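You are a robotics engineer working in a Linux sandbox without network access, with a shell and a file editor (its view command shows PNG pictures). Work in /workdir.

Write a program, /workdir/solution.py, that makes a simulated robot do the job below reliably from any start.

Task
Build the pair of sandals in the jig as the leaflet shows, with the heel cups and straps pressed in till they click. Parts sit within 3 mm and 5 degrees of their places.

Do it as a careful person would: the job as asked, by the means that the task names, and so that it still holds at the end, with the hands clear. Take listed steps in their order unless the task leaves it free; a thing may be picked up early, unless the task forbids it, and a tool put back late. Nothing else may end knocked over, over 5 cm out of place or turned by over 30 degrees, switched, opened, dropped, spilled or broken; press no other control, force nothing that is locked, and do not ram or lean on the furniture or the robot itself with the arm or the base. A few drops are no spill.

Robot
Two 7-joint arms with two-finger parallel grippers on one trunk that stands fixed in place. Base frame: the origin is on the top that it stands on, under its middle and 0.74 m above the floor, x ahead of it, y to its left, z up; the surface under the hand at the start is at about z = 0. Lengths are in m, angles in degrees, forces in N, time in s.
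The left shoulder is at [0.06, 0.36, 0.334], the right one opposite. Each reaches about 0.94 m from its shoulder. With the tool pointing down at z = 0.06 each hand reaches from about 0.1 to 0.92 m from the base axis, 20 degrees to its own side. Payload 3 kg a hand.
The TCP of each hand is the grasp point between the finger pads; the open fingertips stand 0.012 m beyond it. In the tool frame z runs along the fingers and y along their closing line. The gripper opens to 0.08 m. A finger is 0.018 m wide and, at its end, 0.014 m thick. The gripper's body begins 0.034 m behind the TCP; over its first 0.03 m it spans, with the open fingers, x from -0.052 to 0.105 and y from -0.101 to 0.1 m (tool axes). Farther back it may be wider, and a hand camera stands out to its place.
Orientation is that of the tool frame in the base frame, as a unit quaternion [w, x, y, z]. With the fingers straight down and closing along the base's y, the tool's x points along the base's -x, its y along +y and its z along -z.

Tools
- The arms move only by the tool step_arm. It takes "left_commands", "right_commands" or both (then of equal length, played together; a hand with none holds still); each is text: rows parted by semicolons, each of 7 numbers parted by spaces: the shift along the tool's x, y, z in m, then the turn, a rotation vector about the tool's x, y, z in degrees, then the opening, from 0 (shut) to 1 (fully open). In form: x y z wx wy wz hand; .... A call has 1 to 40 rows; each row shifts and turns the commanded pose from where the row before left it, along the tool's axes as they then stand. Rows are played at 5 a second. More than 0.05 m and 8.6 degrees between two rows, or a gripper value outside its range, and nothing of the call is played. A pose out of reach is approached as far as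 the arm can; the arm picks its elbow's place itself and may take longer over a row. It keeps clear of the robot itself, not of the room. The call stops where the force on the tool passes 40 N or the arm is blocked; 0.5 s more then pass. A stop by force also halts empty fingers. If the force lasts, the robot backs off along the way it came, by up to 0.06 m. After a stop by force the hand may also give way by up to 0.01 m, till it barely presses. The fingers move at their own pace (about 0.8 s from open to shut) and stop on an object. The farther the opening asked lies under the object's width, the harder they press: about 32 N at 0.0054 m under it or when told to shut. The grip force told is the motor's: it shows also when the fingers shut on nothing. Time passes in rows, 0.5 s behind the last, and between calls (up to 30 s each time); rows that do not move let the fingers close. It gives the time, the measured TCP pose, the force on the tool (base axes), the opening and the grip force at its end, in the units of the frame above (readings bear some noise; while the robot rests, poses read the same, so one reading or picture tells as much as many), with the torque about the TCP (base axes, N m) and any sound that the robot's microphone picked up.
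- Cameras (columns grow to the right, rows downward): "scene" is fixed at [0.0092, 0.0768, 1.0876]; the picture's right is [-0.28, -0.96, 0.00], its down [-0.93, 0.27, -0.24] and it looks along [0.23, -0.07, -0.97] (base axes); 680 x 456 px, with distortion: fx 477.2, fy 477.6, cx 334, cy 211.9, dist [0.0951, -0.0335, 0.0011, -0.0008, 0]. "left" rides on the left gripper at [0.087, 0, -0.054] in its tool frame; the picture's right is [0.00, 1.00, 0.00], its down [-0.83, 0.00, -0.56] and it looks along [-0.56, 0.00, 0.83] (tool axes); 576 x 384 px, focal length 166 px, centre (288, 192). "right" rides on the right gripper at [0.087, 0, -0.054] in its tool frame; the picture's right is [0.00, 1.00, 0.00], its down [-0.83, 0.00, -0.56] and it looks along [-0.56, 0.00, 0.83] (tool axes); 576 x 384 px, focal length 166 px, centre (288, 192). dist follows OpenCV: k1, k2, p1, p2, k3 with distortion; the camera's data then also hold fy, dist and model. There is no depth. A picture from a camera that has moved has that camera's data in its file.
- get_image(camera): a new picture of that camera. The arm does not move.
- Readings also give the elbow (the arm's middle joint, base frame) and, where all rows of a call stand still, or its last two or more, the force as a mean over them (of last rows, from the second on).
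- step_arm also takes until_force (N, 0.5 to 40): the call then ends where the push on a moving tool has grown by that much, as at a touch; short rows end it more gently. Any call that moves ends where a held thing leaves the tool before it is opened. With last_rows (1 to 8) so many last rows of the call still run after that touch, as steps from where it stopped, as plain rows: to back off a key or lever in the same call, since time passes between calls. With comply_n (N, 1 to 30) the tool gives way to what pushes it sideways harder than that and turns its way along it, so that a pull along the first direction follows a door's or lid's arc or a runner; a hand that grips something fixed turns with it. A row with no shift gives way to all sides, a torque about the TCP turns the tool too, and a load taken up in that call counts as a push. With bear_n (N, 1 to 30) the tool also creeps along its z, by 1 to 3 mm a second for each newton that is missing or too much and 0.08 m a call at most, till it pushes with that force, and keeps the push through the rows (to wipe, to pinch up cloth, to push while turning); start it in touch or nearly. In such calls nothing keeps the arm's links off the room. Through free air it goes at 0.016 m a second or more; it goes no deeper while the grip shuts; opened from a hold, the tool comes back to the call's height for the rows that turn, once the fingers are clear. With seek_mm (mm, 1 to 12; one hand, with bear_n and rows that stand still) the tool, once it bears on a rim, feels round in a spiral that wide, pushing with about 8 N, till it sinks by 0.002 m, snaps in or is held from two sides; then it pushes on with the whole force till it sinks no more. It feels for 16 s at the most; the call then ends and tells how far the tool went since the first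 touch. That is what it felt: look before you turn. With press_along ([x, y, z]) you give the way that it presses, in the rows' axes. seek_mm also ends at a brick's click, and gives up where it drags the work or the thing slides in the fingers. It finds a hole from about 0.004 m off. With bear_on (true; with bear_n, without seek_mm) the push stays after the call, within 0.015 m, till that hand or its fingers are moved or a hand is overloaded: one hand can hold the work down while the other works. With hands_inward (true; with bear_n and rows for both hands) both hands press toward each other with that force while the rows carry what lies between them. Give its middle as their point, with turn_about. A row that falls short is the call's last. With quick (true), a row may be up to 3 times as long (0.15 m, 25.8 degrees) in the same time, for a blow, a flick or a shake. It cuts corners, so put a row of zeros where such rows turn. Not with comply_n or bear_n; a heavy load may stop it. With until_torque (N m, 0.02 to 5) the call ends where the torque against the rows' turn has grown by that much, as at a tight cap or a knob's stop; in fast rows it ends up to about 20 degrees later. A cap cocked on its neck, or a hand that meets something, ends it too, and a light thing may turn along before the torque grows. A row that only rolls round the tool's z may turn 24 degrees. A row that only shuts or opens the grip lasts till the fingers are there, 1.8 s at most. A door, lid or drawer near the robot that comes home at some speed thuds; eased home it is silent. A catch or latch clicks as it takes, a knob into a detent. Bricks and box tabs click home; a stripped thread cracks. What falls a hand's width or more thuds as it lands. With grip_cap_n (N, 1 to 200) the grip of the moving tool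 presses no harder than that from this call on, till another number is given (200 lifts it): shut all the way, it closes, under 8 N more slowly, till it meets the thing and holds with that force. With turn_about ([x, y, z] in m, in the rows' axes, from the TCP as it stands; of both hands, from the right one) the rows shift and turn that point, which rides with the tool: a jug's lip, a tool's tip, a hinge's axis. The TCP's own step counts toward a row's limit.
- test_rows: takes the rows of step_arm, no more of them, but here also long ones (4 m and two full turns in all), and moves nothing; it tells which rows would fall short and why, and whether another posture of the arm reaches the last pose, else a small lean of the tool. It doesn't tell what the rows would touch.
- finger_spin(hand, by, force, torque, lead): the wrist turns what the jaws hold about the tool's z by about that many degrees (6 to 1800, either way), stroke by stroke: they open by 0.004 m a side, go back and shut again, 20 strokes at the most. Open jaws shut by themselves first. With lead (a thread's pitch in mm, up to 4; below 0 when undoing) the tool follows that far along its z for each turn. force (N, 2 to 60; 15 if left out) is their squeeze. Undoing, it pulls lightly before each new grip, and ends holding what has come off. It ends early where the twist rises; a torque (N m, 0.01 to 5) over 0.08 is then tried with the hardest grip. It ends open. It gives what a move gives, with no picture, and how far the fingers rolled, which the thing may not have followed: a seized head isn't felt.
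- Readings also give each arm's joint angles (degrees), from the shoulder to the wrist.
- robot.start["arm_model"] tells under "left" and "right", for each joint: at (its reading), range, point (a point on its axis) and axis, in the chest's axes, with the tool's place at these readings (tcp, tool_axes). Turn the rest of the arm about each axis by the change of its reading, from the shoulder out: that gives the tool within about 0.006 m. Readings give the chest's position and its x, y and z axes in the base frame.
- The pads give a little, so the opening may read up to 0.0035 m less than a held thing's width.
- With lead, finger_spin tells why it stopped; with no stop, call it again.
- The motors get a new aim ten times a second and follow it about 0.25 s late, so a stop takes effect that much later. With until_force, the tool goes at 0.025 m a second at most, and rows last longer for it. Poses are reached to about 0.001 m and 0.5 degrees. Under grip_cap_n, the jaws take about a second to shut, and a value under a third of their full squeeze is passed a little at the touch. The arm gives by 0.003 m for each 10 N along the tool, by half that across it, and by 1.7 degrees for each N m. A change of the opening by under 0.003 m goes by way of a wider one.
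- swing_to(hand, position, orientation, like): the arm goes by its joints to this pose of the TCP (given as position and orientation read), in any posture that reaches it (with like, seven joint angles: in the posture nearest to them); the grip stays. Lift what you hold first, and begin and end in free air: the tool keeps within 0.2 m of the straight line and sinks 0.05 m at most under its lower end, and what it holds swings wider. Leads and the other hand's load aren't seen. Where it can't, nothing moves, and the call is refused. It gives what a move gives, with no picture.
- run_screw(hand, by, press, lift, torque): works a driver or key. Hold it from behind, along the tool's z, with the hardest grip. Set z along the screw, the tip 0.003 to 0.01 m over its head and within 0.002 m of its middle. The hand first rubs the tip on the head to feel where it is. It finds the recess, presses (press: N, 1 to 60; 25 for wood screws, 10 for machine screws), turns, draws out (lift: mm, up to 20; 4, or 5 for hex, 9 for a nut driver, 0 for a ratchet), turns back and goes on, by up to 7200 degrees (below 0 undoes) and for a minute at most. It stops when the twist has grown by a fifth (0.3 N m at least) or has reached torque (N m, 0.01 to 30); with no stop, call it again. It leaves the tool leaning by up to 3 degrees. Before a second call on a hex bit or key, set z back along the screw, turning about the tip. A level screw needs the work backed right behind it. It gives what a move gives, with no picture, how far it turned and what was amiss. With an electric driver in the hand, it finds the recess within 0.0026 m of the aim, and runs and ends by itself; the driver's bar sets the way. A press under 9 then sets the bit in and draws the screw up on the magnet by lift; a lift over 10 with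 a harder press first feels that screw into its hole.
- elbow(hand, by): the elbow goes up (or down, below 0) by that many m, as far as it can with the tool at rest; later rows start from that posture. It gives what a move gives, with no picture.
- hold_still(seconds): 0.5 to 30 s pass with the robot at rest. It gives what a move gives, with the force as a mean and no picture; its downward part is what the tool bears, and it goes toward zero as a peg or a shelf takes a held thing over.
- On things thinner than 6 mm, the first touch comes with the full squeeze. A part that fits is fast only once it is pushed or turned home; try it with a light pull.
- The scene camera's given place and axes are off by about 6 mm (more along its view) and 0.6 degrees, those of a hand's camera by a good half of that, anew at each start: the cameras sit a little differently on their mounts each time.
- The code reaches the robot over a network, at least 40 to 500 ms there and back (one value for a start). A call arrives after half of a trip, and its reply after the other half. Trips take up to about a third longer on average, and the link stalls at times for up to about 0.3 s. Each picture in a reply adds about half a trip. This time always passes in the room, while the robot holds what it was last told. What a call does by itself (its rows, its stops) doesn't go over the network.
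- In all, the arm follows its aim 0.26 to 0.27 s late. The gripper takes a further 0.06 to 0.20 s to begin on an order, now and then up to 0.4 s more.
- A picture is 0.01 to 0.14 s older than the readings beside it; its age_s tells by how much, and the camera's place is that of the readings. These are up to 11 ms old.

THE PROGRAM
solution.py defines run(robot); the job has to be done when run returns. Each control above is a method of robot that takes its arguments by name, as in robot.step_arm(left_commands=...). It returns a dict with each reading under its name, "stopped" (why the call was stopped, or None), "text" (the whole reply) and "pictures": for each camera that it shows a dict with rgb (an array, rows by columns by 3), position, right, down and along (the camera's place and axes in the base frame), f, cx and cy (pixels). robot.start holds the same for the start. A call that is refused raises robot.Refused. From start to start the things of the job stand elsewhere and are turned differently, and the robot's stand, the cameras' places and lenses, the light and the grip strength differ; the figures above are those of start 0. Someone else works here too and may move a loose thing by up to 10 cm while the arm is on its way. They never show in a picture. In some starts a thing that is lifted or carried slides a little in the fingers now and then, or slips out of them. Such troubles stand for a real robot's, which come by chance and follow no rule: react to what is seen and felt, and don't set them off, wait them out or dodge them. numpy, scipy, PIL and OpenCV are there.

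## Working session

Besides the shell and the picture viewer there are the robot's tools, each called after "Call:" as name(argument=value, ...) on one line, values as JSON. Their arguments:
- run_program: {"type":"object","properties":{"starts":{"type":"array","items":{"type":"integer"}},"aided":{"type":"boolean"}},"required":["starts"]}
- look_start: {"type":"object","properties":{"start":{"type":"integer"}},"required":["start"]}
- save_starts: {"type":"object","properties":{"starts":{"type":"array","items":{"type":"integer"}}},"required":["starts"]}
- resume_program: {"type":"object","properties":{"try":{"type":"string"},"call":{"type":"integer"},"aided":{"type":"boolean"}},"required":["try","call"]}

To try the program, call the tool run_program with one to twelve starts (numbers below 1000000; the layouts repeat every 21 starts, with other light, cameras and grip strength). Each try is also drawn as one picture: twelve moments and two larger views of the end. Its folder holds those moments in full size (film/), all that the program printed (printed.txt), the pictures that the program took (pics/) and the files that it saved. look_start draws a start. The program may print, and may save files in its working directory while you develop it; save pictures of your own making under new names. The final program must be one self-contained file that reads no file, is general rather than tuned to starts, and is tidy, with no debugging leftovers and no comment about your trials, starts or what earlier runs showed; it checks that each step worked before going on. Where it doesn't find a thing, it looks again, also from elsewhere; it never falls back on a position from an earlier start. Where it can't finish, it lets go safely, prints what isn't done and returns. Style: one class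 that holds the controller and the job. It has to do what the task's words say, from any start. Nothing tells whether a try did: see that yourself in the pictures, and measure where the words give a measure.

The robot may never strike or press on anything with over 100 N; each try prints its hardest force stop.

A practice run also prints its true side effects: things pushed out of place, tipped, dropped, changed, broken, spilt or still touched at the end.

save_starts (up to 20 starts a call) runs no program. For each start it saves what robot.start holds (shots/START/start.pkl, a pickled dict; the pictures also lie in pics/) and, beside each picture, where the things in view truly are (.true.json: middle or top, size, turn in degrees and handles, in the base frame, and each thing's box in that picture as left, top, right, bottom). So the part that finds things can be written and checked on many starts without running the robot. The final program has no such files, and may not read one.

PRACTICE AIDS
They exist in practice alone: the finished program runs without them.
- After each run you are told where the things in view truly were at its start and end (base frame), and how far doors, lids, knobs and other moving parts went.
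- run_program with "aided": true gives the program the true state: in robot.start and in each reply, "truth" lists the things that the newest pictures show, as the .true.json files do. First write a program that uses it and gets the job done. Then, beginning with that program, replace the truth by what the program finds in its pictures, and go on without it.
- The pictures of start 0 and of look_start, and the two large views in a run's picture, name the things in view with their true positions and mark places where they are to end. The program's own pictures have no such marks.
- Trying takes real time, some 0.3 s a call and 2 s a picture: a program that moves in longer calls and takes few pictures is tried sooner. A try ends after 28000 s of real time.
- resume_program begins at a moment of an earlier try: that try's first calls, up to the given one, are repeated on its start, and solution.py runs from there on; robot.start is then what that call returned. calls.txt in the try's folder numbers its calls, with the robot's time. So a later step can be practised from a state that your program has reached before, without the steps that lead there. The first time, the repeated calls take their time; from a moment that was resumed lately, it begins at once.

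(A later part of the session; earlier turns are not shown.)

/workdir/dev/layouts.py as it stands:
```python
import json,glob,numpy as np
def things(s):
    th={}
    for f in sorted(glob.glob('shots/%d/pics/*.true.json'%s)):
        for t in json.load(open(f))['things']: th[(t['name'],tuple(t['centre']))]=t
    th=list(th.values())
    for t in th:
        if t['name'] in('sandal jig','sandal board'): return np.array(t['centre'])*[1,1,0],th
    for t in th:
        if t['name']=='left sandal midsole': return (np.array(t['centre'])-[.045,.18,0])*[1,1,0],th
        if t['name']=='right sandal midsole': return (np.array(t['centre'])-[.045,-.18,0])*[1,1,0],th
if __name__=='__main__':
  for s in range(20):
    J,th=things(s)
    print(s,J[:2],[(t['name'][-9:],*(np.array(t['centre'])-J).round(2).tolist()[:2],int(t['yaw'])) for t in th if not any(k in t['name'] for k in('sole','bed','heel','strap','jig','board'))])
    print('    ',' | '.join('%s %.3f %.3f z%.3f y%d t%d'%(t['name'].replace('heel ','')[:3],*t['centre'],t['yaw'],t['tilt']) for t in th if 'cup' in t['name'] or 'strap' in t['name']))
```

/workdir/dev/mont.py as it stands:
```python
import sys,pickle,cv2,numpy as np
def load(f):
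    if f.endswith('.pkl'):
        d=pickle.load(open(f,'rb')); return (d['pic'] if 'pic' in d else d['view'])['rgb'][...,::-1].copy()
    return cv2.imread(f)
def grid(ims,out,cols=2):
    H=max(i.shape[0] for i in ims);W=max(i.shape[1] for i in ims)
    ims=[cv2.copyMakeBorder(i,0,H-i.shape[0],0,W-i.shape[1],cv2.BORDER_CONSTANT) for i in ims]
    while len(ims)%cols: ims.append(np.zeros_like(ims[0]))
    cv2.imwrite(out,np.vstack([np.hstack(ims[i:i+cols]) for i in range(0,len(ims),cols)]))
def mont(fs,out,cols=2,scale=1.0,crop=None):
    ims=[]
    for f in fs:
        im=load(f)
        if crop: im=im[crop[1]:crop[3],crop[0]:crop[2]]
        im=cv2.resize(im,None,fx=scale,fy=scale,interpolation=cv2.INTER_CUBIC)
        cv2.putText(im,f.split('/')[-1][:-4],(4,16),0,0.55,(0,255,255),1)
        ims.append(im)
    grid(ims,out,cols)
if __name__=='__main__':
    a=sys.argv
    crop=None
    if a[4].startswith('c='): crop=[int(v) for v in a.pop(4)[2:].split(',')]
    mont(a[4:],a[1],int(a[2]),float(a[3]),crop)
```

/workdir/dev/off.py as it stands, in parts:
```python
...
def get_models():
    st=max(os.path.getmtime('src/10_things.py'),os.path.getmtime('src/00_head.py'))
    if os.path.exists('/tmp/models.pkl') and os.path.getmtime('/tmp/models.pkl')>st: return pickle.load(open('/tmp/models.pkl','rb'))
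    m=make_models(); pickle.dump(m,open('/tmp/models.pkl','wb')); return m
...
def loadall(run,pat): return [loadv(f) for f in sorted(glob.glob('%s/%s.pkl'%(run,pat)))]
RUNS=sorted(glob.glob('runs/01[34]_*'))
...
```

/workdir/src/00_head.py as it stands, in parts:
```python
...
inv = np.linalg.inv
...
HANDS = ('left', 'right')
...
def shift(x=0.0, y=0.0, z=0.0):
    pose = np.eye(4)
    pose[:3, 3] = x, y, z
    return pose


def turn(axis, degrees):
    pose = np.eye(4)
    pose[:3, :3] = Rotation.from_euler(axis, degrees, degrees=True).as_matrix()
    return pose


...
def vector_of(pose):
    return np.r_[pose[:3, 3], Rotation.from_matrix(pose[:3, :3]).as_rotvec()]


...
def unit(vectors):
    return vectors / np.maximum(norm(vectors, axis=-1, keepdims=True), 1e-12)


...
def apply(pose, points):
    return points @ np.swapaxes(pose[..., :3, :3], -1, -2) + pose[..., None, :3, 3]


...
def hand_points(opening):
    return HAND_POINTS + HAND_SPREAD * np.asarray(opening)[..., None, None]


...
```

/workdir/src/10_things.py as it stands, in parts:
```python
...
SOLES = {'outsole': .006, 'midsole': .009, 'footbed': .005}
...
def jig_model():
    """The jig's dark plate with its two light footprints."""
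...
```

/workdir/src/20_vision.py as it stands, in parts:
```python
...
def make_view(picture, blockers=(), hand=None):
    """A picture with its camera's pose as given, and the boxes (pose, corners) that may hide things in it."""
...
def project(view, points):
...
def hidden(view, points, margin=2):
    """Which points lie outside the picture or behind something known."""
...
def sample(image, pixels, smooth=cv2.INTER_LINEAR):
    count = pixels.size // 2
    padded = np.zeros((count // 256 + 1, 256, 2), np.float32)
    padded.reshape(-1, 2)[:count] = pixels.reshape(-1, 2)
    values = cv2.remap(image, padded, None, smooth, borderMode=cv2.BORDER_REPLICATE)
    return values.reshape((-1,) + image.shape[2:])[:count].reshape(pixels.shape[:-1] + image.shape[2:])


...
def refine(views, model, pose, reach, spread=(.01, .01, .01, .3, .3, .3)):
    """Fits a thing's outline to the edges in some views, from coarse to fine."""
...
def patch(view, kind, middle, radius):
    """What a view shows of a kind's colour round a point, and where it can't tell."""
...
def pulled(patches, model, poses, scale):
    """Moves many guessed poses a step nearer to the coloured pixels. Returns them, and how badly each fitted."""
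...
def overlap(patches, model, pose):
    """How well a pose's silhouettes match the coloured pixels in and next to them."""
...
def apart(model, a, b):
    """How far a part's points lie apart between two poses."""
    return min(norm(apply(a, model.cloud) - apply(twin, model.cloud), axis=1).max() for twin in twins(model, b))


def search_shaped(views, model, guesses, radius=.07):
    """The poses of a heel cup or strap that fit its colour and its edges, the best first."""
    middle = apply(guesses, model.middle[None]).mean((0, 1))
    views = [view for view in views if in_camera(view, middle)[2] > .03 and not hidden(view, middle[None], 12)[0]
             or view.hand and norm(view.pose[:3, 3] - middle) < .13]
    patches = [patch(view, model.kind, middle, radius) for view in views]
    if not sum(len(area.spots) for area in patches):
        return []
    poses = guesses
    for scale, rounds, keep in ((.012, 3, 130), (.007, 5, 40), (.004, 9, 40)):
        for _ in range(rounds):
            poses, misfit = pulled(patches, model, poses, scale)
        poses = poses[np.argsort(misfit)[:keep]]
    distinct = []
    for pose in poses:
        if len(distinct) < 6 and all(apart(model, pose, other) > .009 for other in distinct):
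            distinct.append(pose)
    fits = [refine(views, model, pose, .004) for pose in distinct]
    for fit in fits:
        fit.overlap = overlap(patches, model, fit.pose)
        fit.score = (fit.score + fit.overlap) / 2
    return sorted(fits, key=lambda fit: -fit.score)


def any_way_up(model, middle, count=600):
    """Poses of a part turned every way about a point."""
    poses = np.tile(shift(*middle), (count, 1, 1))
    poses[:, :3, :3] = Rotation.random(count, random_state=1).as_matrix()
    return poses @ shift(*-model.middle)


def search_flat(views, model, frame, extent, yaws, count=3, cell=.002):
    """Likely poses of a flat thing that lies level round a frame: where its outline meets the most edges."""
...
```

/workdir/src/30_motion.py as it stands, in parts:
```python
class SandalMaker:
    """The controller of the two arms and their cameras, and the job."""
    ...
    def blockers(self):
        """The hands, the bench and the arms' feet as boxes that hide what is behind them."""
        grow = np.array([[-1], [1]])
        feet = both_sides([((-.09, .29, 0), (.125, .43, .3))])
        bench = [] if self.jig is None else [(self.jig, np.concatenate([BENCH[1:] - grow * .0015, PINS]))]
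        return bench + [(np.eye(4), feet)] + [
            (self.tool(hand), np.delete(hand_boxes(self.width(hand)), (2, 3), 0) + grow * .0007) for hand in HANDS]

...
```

View /workdir/v/a.png

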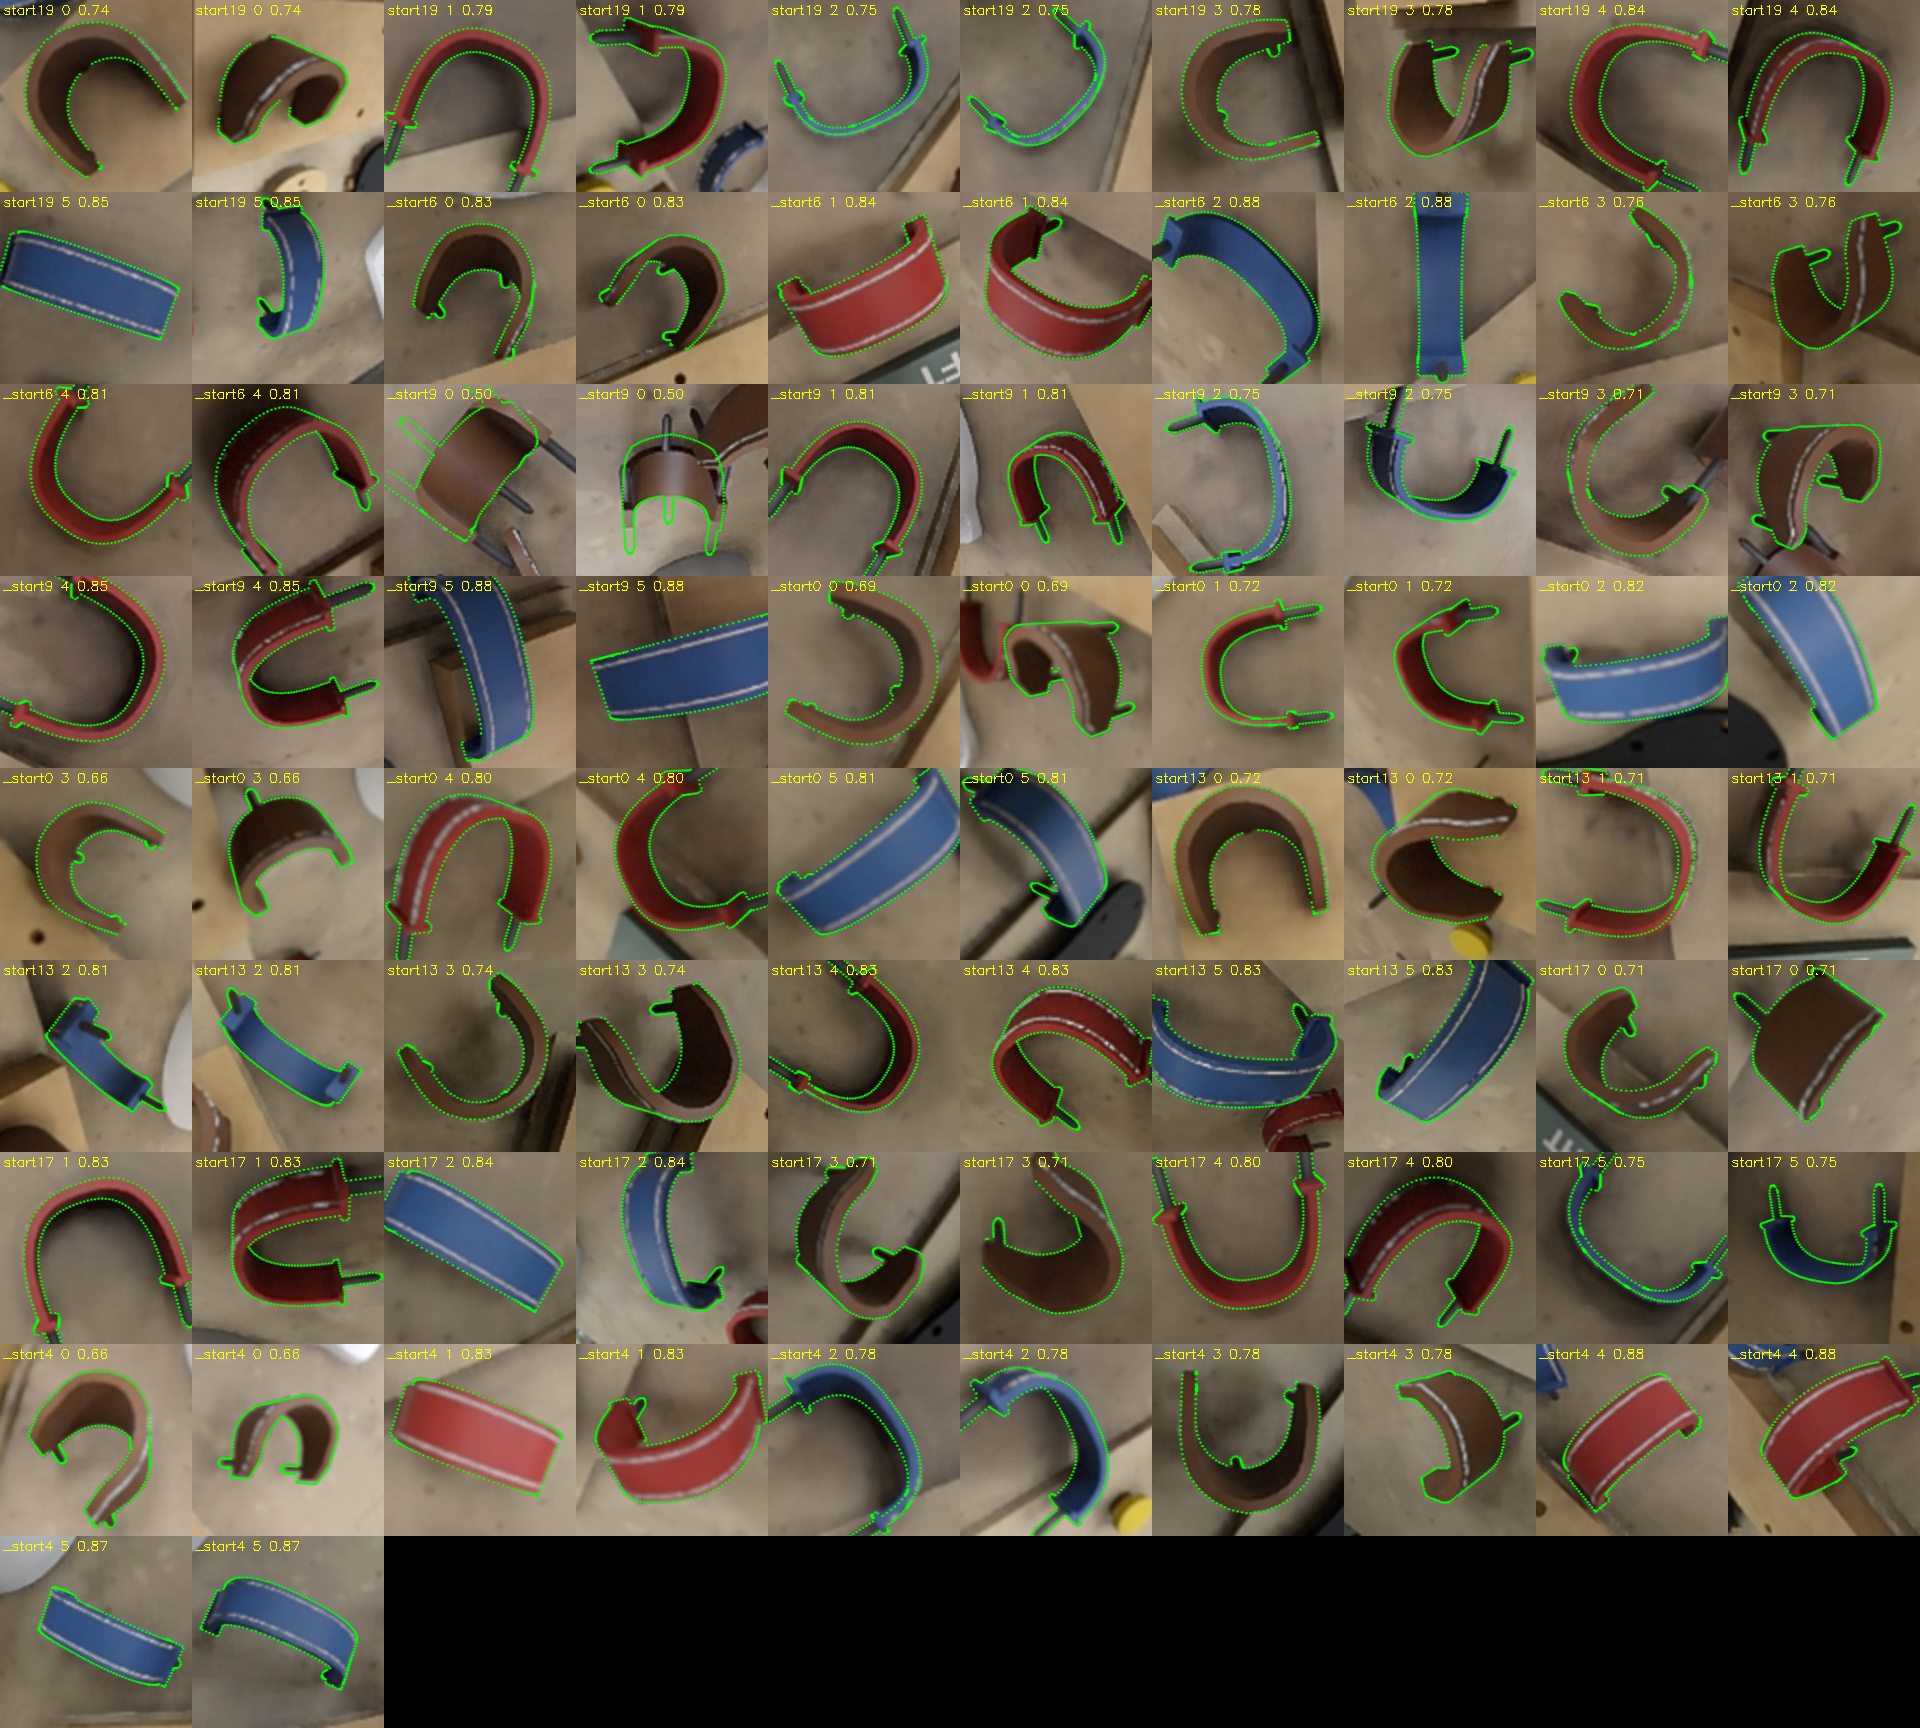

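```bash
cd /workdir; python3 - <<'E'
p='src/20_vision.py'; s=open(p).read()
old=s[s.index("def search_shaped("):s.index("def any_way_up(")]
s=s.replace(old,'''def search_shaped(views, model, guesses):
    """The pose of a heel cup or strap that best fits its colour and its edges, starting from one guess or many."""
    middle = apply(guesses, model.middle[None]).mean((0, 1))
    patches = [patch(view, model.kind, middle, .07) for view in views]
    if len(guesses) > 1 and any(len(area.spots) for area in patches):
        over = shift(*model.middle) @ turn('x', 180) @ shift(*-model.middle)
        for scale, rounds, keep in ((.012, 3, 130), (.007, 5, 30), (.004, 9, 60)):
            guesses = np.concatenate([guesses, guesses @ over]) if len(guesses) <= 30 else guesses
            for _ in range(rounds):
                guesses, misfit = pulled(patches, model, guesses, scale)
            guesses = guesses[np.argsort(misfit)[:keep]]
    distinct = []
    for pose in guesses:
        if len(distinct) < 7 and all(apart(model, pose, other) > .018 for other in distinct):
            distinct.append(pose)
    best = max((refine(views, model, pose, .005) for pose in distinct),
               key=lambda fit: fit.score + overlap(patches, model, fit.pose))
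    best = refine(views, model, best.pose, .002)
    best.score = (best.score + overlap(patches, model, best.pose)) / 2
    return best


''')
open(p,'w').write(s)
E
cat > /tmp/t5.py <<'E'
exec(open('dev/off.py').read())
import layouts
jm=jig_model()
for s in range(20):
    st=pickle.load(open('shots/%d/start.pkl'%s,'rb')); J=layouts.things(s)[0]
    j=SandalMaker.__new__(SandalMaker); j.state=st; j.jig=None
    vs=[make_view(p,j.blockers(),c) for c,p in st['pictures'].items()]
    out=''
    for name,sub in (('scene',[v for v in vs if v.hand=='scene']),):
        t=time.time()
        gs=search_flat(sub,jm,shift(.4,0,0),(.3,.4),np.arange(-24,25,3),3,.003)
        fits=[refine(sub,jm,g,.006,(.01,.01,.001,.001,.001,.1)) for g in gs]
        f=max(fits,key=lambda f:f.score)
        out+=' %s %.1fs %s %s'%(name,time.time()-t,np.array([f.score for f in fits]),(vector_of(inv(shift(*J))@f.pose)*[1e3,1e3,1e3,57.3,57.3,57.3])[[0,1,5]])
    print(s,out)
E
python3 /tmp/t5.py
cat > /tmp/t6.py <<'E'
exec(open('dev/off.py').read())
cal=pickle.load(open('/tmp/cal.pkl','rb')); M=get_models()
for run in RUNS:
    vs=loadall(run,'far_*'); jig,mo=cal[run]
    for v in vs: v.pose=v.given@mo[v.hand]
    print(run)
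    for kind in (*SOLES,'cushion'):
      for side in HANDS:
        m=M[kind,side]; t=time.time()
        gs=search_flat(vs,m,jig@shift(z=.017),(.25,.55),np.arange(0,360,6) if kind!='cushion' else [0],4,.003)
        fits=[refine(vs,m,g,.006) for g in gs]
        f=max(fits,key=lambda f:f.score)
        print('  %-8s %-5s %.1fs'%(kind,side,time.time()-t),np.array([f.score for f in fits]),vector_of(inv(jig)@f.pose)*[1e3,1e3,1e3,57.3,57.3,57.3],'%.1f'%(f.doubt*1e3))
E
python3 /tmp/t6.py
```

```text
0  scene 1.5s [0.78 0.31 0.3 ] [ -2.66 -18.11  -0.54]
1  scene 1.7s [0.62 0.31 0.29] [16.6  -9.26  0.62]
2  scene 1.5s [0.86 0.32 0.4 ] [10.35 -7.82  0.27]
3  scene 1.5s [0.84 0.25 0.31] [-3.56 -6.56 -0.12]
4  scene 1.5s [0.8 0.3 0.3] [14.36  9.69 -0.04]
5  scene 1.8s [0.85 0.28 0.3 ] [ 4.75 11.08  0.51]
6  scene 1.7s [0.82 0.33 0.36] [ 0.04 -4.64  0.13]
7  scene 1.8s [0.83 0.34 0.32] [8.89 4.77 0.3 ]
8  scene 1.7s [0.83 0.36 0.34] [-10.76   6.91   0.23]
9  scene 1.5s [0.81 0.41 0.4 ] [-12.18   2.2    0.08]
10  scene 1.8s [0.84 0.37 0.45] [17.02 -5.48 -0.65]
11  scene 1.5s [0.92 0.34 0.33] [-14.54 -13.95  -0.59]
12  scene 1.6s [0.89 0.43 0.46] [-15.21 -20.16  -0.64]
13  scene 1.5s [0.89 0.34 0.41] [-7.2  -5.   -0.12]
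14  scene 1.4s [0.5  0.31 0.36] [ 6.46 -1.09 -0.4 ]
15  scene 1.7s [0.83 0.4  0.38] [  9.59 -16.71   0.64]
16  scene 1.4s [0.74 0.25 0.34] [-11.5    4.77   0.13]
17  scene 1.5s [0.7  0.26 0.26] [11.58 -9.24 -0.35]
18  scene 1.6s [0.86 0.38 0.35] [-7.93 -9.75 -0.36]
19  scene 1.5s [0.88 0.32 0.34] [-4.21  4.08  0.12]
runs/013_start19
  outsole  left  9.5s [0.64 0.3  0.29 0.27] [ 46.31 375.71  14.46   3.24   0.02  -0.29] 0.5
  outsole  right 9.3s [0.72 0.4  0.3  0.25] [  45.08 -375.72   16.25    0.36    0.33    0.12] 1.3
  midsole  left  9.5s [0.73 0.41 0.28 0.3 ] [ 45.58 181.32  15.81  -0.37   0.14  -0.43] 0.7
  midsole  right 9.5s [0.87 0.45 0.57 0.38] [  44.62 -180.22   16.81   -0.22   -0.12   -0.03] 0.2
  footbed  left  10.7s [0.85 0.23 0.18 0.13] [ 45.59 279.07  15.74  -0.2   -0.35   0.08] 0.5
  footbed  right 9.2s [0.87 0.51 0.22 0.19] [  44.61 -277.75   16.62    0.23   -0.17    0.04] 0.3
  cushion  left  5.3s [0.59 0.67 0.42 0.39] [-115.73 -154.45   15.06    4.37   -0.35   -0.5 ] 2.5
  cushion  right 5.2s [0.59 0.67 0.42 0.39] [-115.73 -154.45   15.06    4.37   -0.35   -0.5 ] 2.5
runs/013_start6
  outsole  left  9.1s [0.65 0.37 0.27 0.21] [ 45.42 375.41  16.4    0.55   0.33  -0.01] 0.5
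  outsole  right 11.3s [0.32 0.62 0.27 0.23] [  45.47 -376.7    17.36   -1.53    0.15    0.13] 0.5
  midsole  left  10.3s [0.81 0.38 0.23 0.64] [ 44.98 180.68  17.82  -0.18  -0.06  -0.14] 0.5
  midsole  right 12.0s [0.77 0.44 0.47 0.39] [  45.25 -180.82   16.7     0.06   -0.03    0.03] 0.2
  footbed  left  10.4s [0.89 0.39 0.19 0.19] [ 44.92 278.25  17.09  -0.2    0.06   0.18] 0.4
  footbed  right 11.1s [0.67 0.5  0.26 0.18] [  44.99 -277.72   15.33    0.78   -1.05   -0.76] 0.4
  cushion  left  6.8s [0.57 0.69 0.25 0.19] [-114.67 -154.63   18.14    4.47   -2.5     0.82] 2.9
  cushion  right 7.1s [0.57 0.69 0.25 0.19] [-114.67 -154.63   18.14    4.47   -2.5     0.82] 2.9
runs/013_start9
  outsole  left  11.1s [0.83 0.34 0.28 0.28] [ 44.49 375.88  16.43  -0.27   0.18  -0.02] 1.3
  outsole  right 11.5s [0.53 0.64 0.22 0.3 ] [  45.12 -375.97   16.32    0.8     0.21   -0.02] 0.3
  midsole  left  11.2s [0.89 0.41 0.65 0.3 ] [ 44.46 180.62  17.13  -0.13   0.19   0.06] 0.4
  midsole  right 9.0s [0.85 0.45 0.62 0.24] [  44.89 -180.79   16.58   -0.14   -0.06    0.1 ] 0.2
  footbed  left  11.2s [0.93 0.28 0.45 0.17] [ 44.24 278.44  17.37   0.08  -0.06   0.12] 0.8
  footbed  right 12.0s [0.84 0.57 0.23 0.24] [  45.04 -278.29   16.6    -0.05   -0.12    0.06] 0.2
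  cushion  left  5.9s [0.77 0.76 0.47 0.38] [-115.07  155.98   17.92    5.89   -4.06    0.85] 2.6
  cushion  right 5.9s [0.77 0.76 0.47 0.38] [-115.07  155.98   17.92    5.89   -4.06    0.85] 2.6
runs/014_start0
  outsole  left  10.8s [0.58 0.33 0.31 0.26] [ 44.97 374.67  15.05   3.88  -0.02  -0.14] 0.5
  outsole  right 8.2s [0.42 0.39 0.35 0.25] [  43.47 -380.65   22.43    6.25    3.09    0.75] 1.3
  midsole  left  10.5s [0.82 0.45 0.56 0.34] [ 44.89 180.59  18.02  -0.58  -0.25   0.13] 0.6
  midsole  right 12.0s [0.79 0.62 0.46 0.25] [  45.32 -181.54   17.25   -0.25   -0.51   -0.41] 0.5
  footbed  left  10.9s [0.87 0.19 0.28 0.25] [ 44.6  277.92  17.2   -0.29  -0.3    0.02] 0.4
  footbed  right 11.8s [0.8  0.53 0.25 0.28] [  45.8  -278.3    15.85    1.44    0.54    0.65] 1.0
  cushion  left  5.9s [0.65 0.68 0.26 0.45] [-114.84  154.14   16.29    7.25   -0.38   -0.43] 2.3
  cushion  right 6.3s [0.65 0.68 0.26 0.45] [-114.84  154.14   16.29    7.25   -0.38   -0.43] 2.3
runs/014_start13
  outsole  left  10.5s [0.68 0.35 0.3  0.24] [ 45.6  375.18  15.45   2.61   0.05  -0.24] 1.1
  outsole  right 11.6s [0.41 0.64 0.24 0.29] [  44.9  -375.82   16.56    0.37    0.2     0.3 ] 0.5
  midsole  left  10.4s [0.33 0.46 0.66 0.32] [ 44.14 180.61  17.53  -0.35  -0.4    0.15] 1.0
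  midsole  right 11.0s [0.75 0.49 0.53 0.46] [  43.83 -181.76   17.68   -0.69    0.27    0.7 ] 0.4
  footbed  left  11.4s [0.89 0.19 0.26 0.24] [ 45.29 278.15  16.76  -0.52   0.05  -0.09] 1.1
  footbed  right 11.0s [0.55 0.74 0.24 0.19] [  44.33 -278.19   16.71   -0.11    0.09    0.32] 0.5
  cushion  left  5.6s [0.57 0.47 0.42 0.3 ] [-114.83 -150.68   20.41    8.94   -2.22    1.91] 2.2
  cushion  right 5.7s [0.57 0.47 0.42 0.3 ] [-114.83 -150.68   20.41    8.94   -2.22    1.91] 2.2
runs/014_start17
  outsole  left  10.2s [0.52 0.41 0.3  0.29] [ 48.6  375.4   15.95   3.82   0.58  -0.38] 0.5
  outsole  right 10.6s [0.59 0.38 0.27 0.29] [  42.4  -375.89   14.13    1.99   -0.45   -0.14] 1.1
  midsole  left  10.5s [0.71 0.39 0.46 0.32] [ 48.31 182.03  17.9   -0.09   0.36  -0.54] 0.6
  midsole  right 10.2s [0.65 0.49 0.42 0.33] [  43.05 -179.74   16.47    0.07    0.61   -0.4 ] 0.3
  footbed  left  11.0s [0.7  0.37 0.26 0.26] [ 47.47 279.29  17.23   0.31  -0.19  -0.37] 0.5
  footbed  right 9.2s [0.77 0.42 0.26 0.26] [  41.35 -279.05   17.51    0.49    0.26    0.06] 1.3
  cushion  left  5.3s [0.63 0.61 0.68 0.33] [241.74 151.16  19.83  -4.33  -2.89  -0.23] 10.7
  cushion  right 5.8s [0.63 0.61 0.68 0.33] [241.74 151.16  19.83  -4.33  -2.89  -0.23] 10.7
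runs/014_start4
  outsole  left  10.1s [0.63 0.29 0.23 0.4 ] [ 45.59 375.07  14.93   3.67   0.24  -0.26] 0.8
  outsole  right 11.3s [0.41 0.68 0.21 0.21] [  45.27 -375.48   16.83    0.91   -0.01    0.17] 0.7
  midsole  left  9.9s [0.43 0.72 0.53 0.27] [ 45.25 181.74  17.73  -0.49  -0.19   0.18] 1.0
  midsole  right 9.1s [0.79 0.5  0.47 0.24] [  44.45 -180.05   17.41   -0.13    0.08    0.13] 0.4
  footbed  left  9.9s [0.82 0.25 0.2  0.23] [ 44.9  278.91  17.16  -0.2   -0.15   0.2 ] 0.6
  footbed  right 11.5s [0.76 0.25 0.24 0.54] [  44.63 -277.48   16.88    0.18   -0.04    0.02] 0.3
  cushion  left  6.0s [0.65 0.7  0.61 0.33] [-114.99  156.13   15.72    0.69    2.03   -0.18] 2.9
  cushion  right 6.7s [0.65 0.7  0.61 0.33] [-114.99  156.13   15.72    0.69    2.03   -0.18] 2.9
```

```bash
cd /workdir; cat > /tmp/t7.py <<'E'
exec(open('dev/off.py').read())
cal=pickle.load(open('/tmp/cal.pkl','rb')); M=get_models()
rows={}
for run in RUNS:
    vs=loadall(run,'far_*')+loadall(run,'cal_*')+loadall(run,'near*'); jig,mo=cal[run]
    for v in vs:
        v.pose=v.given@mo[v.hand]
        r,g,b=np.moveaxis(np.log(cv2.GaussianBlur(v.rgb,(0,0),.6)+6),-1,0)
        wooden=r-b>min(.2,np.percentile(r-b,90)); F=np.dstack([r-b,g-b,g]); w=np.median(F[wooden],0)
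        for kind,y,x,z in (('outsole',.3757,.045,.023),('midsole',.1807,.045,.026),('footbed',.278,.045,.022),('cushion',.155,-.115,.025),('board',.13,-.05,.009)):
            for s in (1,-1):
                p=apply(jig,np.array([(x+d*(kind in SOLES),y*s,z) for d in (-.03,0,.03,.06)])); ok=~hidden(v,p,5)&(unit(v.pose[:3,3]-p)[:,2]>.5)
                if ok.any(): rows.setdefault(kind,[]).append(np.r_[np.median(sample(np.float32(F),project(v,p[ok])),0),w])
for k,a in rows.items():
    a=np.array(a); print(k,len(a)); 
    for q in (1,5,50,95,99): print('   ',q,'abs',np.percentile(a[:,:3],q,0),'rel',np.percentile(a[:,:3]-a[:,3:],q,0),'wood',np.percentile(a[:,3:],q,0))
run='runs/013_start9'; jig,mo=cal[run]
for v in loadall(run,'far_right*')+loadall(run,'near[345]*'):
    v.pose=v.given@mo[v.hand]; f=refine([v],M['outsole','right'],jig@shift(.045,-.3757,.017),.006,(.01,.01,.0003,.003,.003,.2))
    print(v.name,'%.2f'%f.score,vector_of(inv(jig)@f.pose)*[1e3,1e3,1e3,57.3,57.3,57.3],'hand z',apply(v.d['tools']['right'],hand_points(.08))[:,2].min().round(3))
E
python3 /tmp/t7.py
```

```text
outsole 45
    1 abs [-0.15 -0.08  2.71] rel [-0.56 -0.35 -2.06] wood [0.31 0.19 4.25]
    5 abs [-0.14 -0.08  2.78] rel [-0.52 -0.33 -1.88] wood [0.32 0.2  4.38]
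    50 abs [-0.06 -0.03  3.11] rel [-0.46 -0.27 -1.55] wood [0.4  0.25 4.57]
    95 abs [0.03 0.03 3.31] rel [-0.41 -0.24 -1.28] wood [0.48 0.31 4.92]
    99 abs [0.03 0.04 3.42] rel [-0.39 -0.23 -1.24] wood [0.51 0.31 4.99]
midsole 99
    1 abs [-0.02 -0.02  4.8 ] rel [-0.43 -0.28  0.2 ] wood [0.3  0.17 4.35]
    5 abs [-0.01 -0.01  4.91] rel [-0.41 -0.26  0.26] wood [0.31 0.2  4.46]
    50 abs [0.03 0.02 5.17] rel [-0.35 -0.22  0.53] wood [0.4  0.25 4.65]
    95 abs [0.11 0.07 5.44] rel [-0.31 -0.19  0.78] wood [0.49 0.32 4.81]
    99 abs [0.12 0.08 5.54] rel [-0.28 -0.18  0.95] wood [0.5  0.36 4.92]
footbed 49
    1 abs [0.49 0.34 4.53] rel [ 0.08  0.07 -0.17] wood [0.31 0.19 4.34]
    5 abs [0.5  0.34 4.67] rel [ 0.12  0.09 -0.15] wood [0.32 0.2  4.41]
    50 abs [0.6  0.41 4.93] rel [0.19 0.15 0.33] wood [0.39 0.25 4.67]
    95 abs [0.73 0.49 5.16] rel [0.33 0.23 0.48] wood [0.49 0.32 4.9 ]
    99 abs [0.78 0.53 5.21] rel [0.34 0.24 0.56] wood [0.54 0.33 4.99]
cushion 90
    1 abs [1.34 1.22 4.46] rel [ 1.01  1.   -0.02] wood [0.3  0.18 4.35]
    5 abs [1.42 1.29 4.66] rel [1.09 1.08 0.08] wood [0.31 0.19 4.48]
    50 abs [1.64 1.48 5.03] rel [1.26 1.23 0.33] wood [0.38 0.24 4.64]
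    95 abs [1.97 1.73 5.17] rel [1.55 1.47 0.56] wood [0.47 0.31 4.86]
    99 abs [2.01 1.79 5.22] rel [1.58 1.5  0.61] wood [0.5  0.32 4.96]
board 147
    1 abs [0.24 0.15 4.52] rel [-0.14 -0.09 -0.18] wood [0.3  0.19 4.36]
    5 abs [0.26 0.17 4.54] rel [-0.1  -0.06 -0.07] wood [0.31 0.19 4.48]
    50 abs [0.35 0.23 4.85] rel [-0.03 -0.01  0.19] wood [0.38 0.24 4.63]
    95 abs [0.46 0.3  5.04] rel [0.04 0.02 0.43] wood [0.49 0.3  4.82]
    99 abs [0.5  0.34 5.09] rel [0.07 0.05 0.48] wood [0.5  0.34 4.89]
far_right0 0.53 [  45.45 -375.84   16.98    0.03   -0.02   -0.04] hand z 0.165
far_right1 0.67 [  44.27 -375.88   16.78   -0.01    0.13    0.21] hand z 0.168
far_right2 0.67 [  45.5  -376.13   16.77   -0.06   -0.      0.01] hand z 0.152
near3_0 0.00 [  45.  -375.7   17.    -0.     0.    -0. ] hand z 0.055
near3_1 0.00 [  45.  -375.7   17.    -0.     0.    -0. ] hand z 0.038
near4_0 0.00 [  45.  -375.7   17.    -0.     0.    -0. ] hand z 0.04
near4_1 0.00 [  45.  -375.7   17.    -0.     0.    -0. ] hand z 0.07
near5_0 0.42 [  45.35 -382.53   16.98   -0.01    0.01   -5.64] hand z 0.048
near5_1 0.58 [  45.05 -375.3    16.79   -0.     -0.06    0.29] hand z 0.05
```

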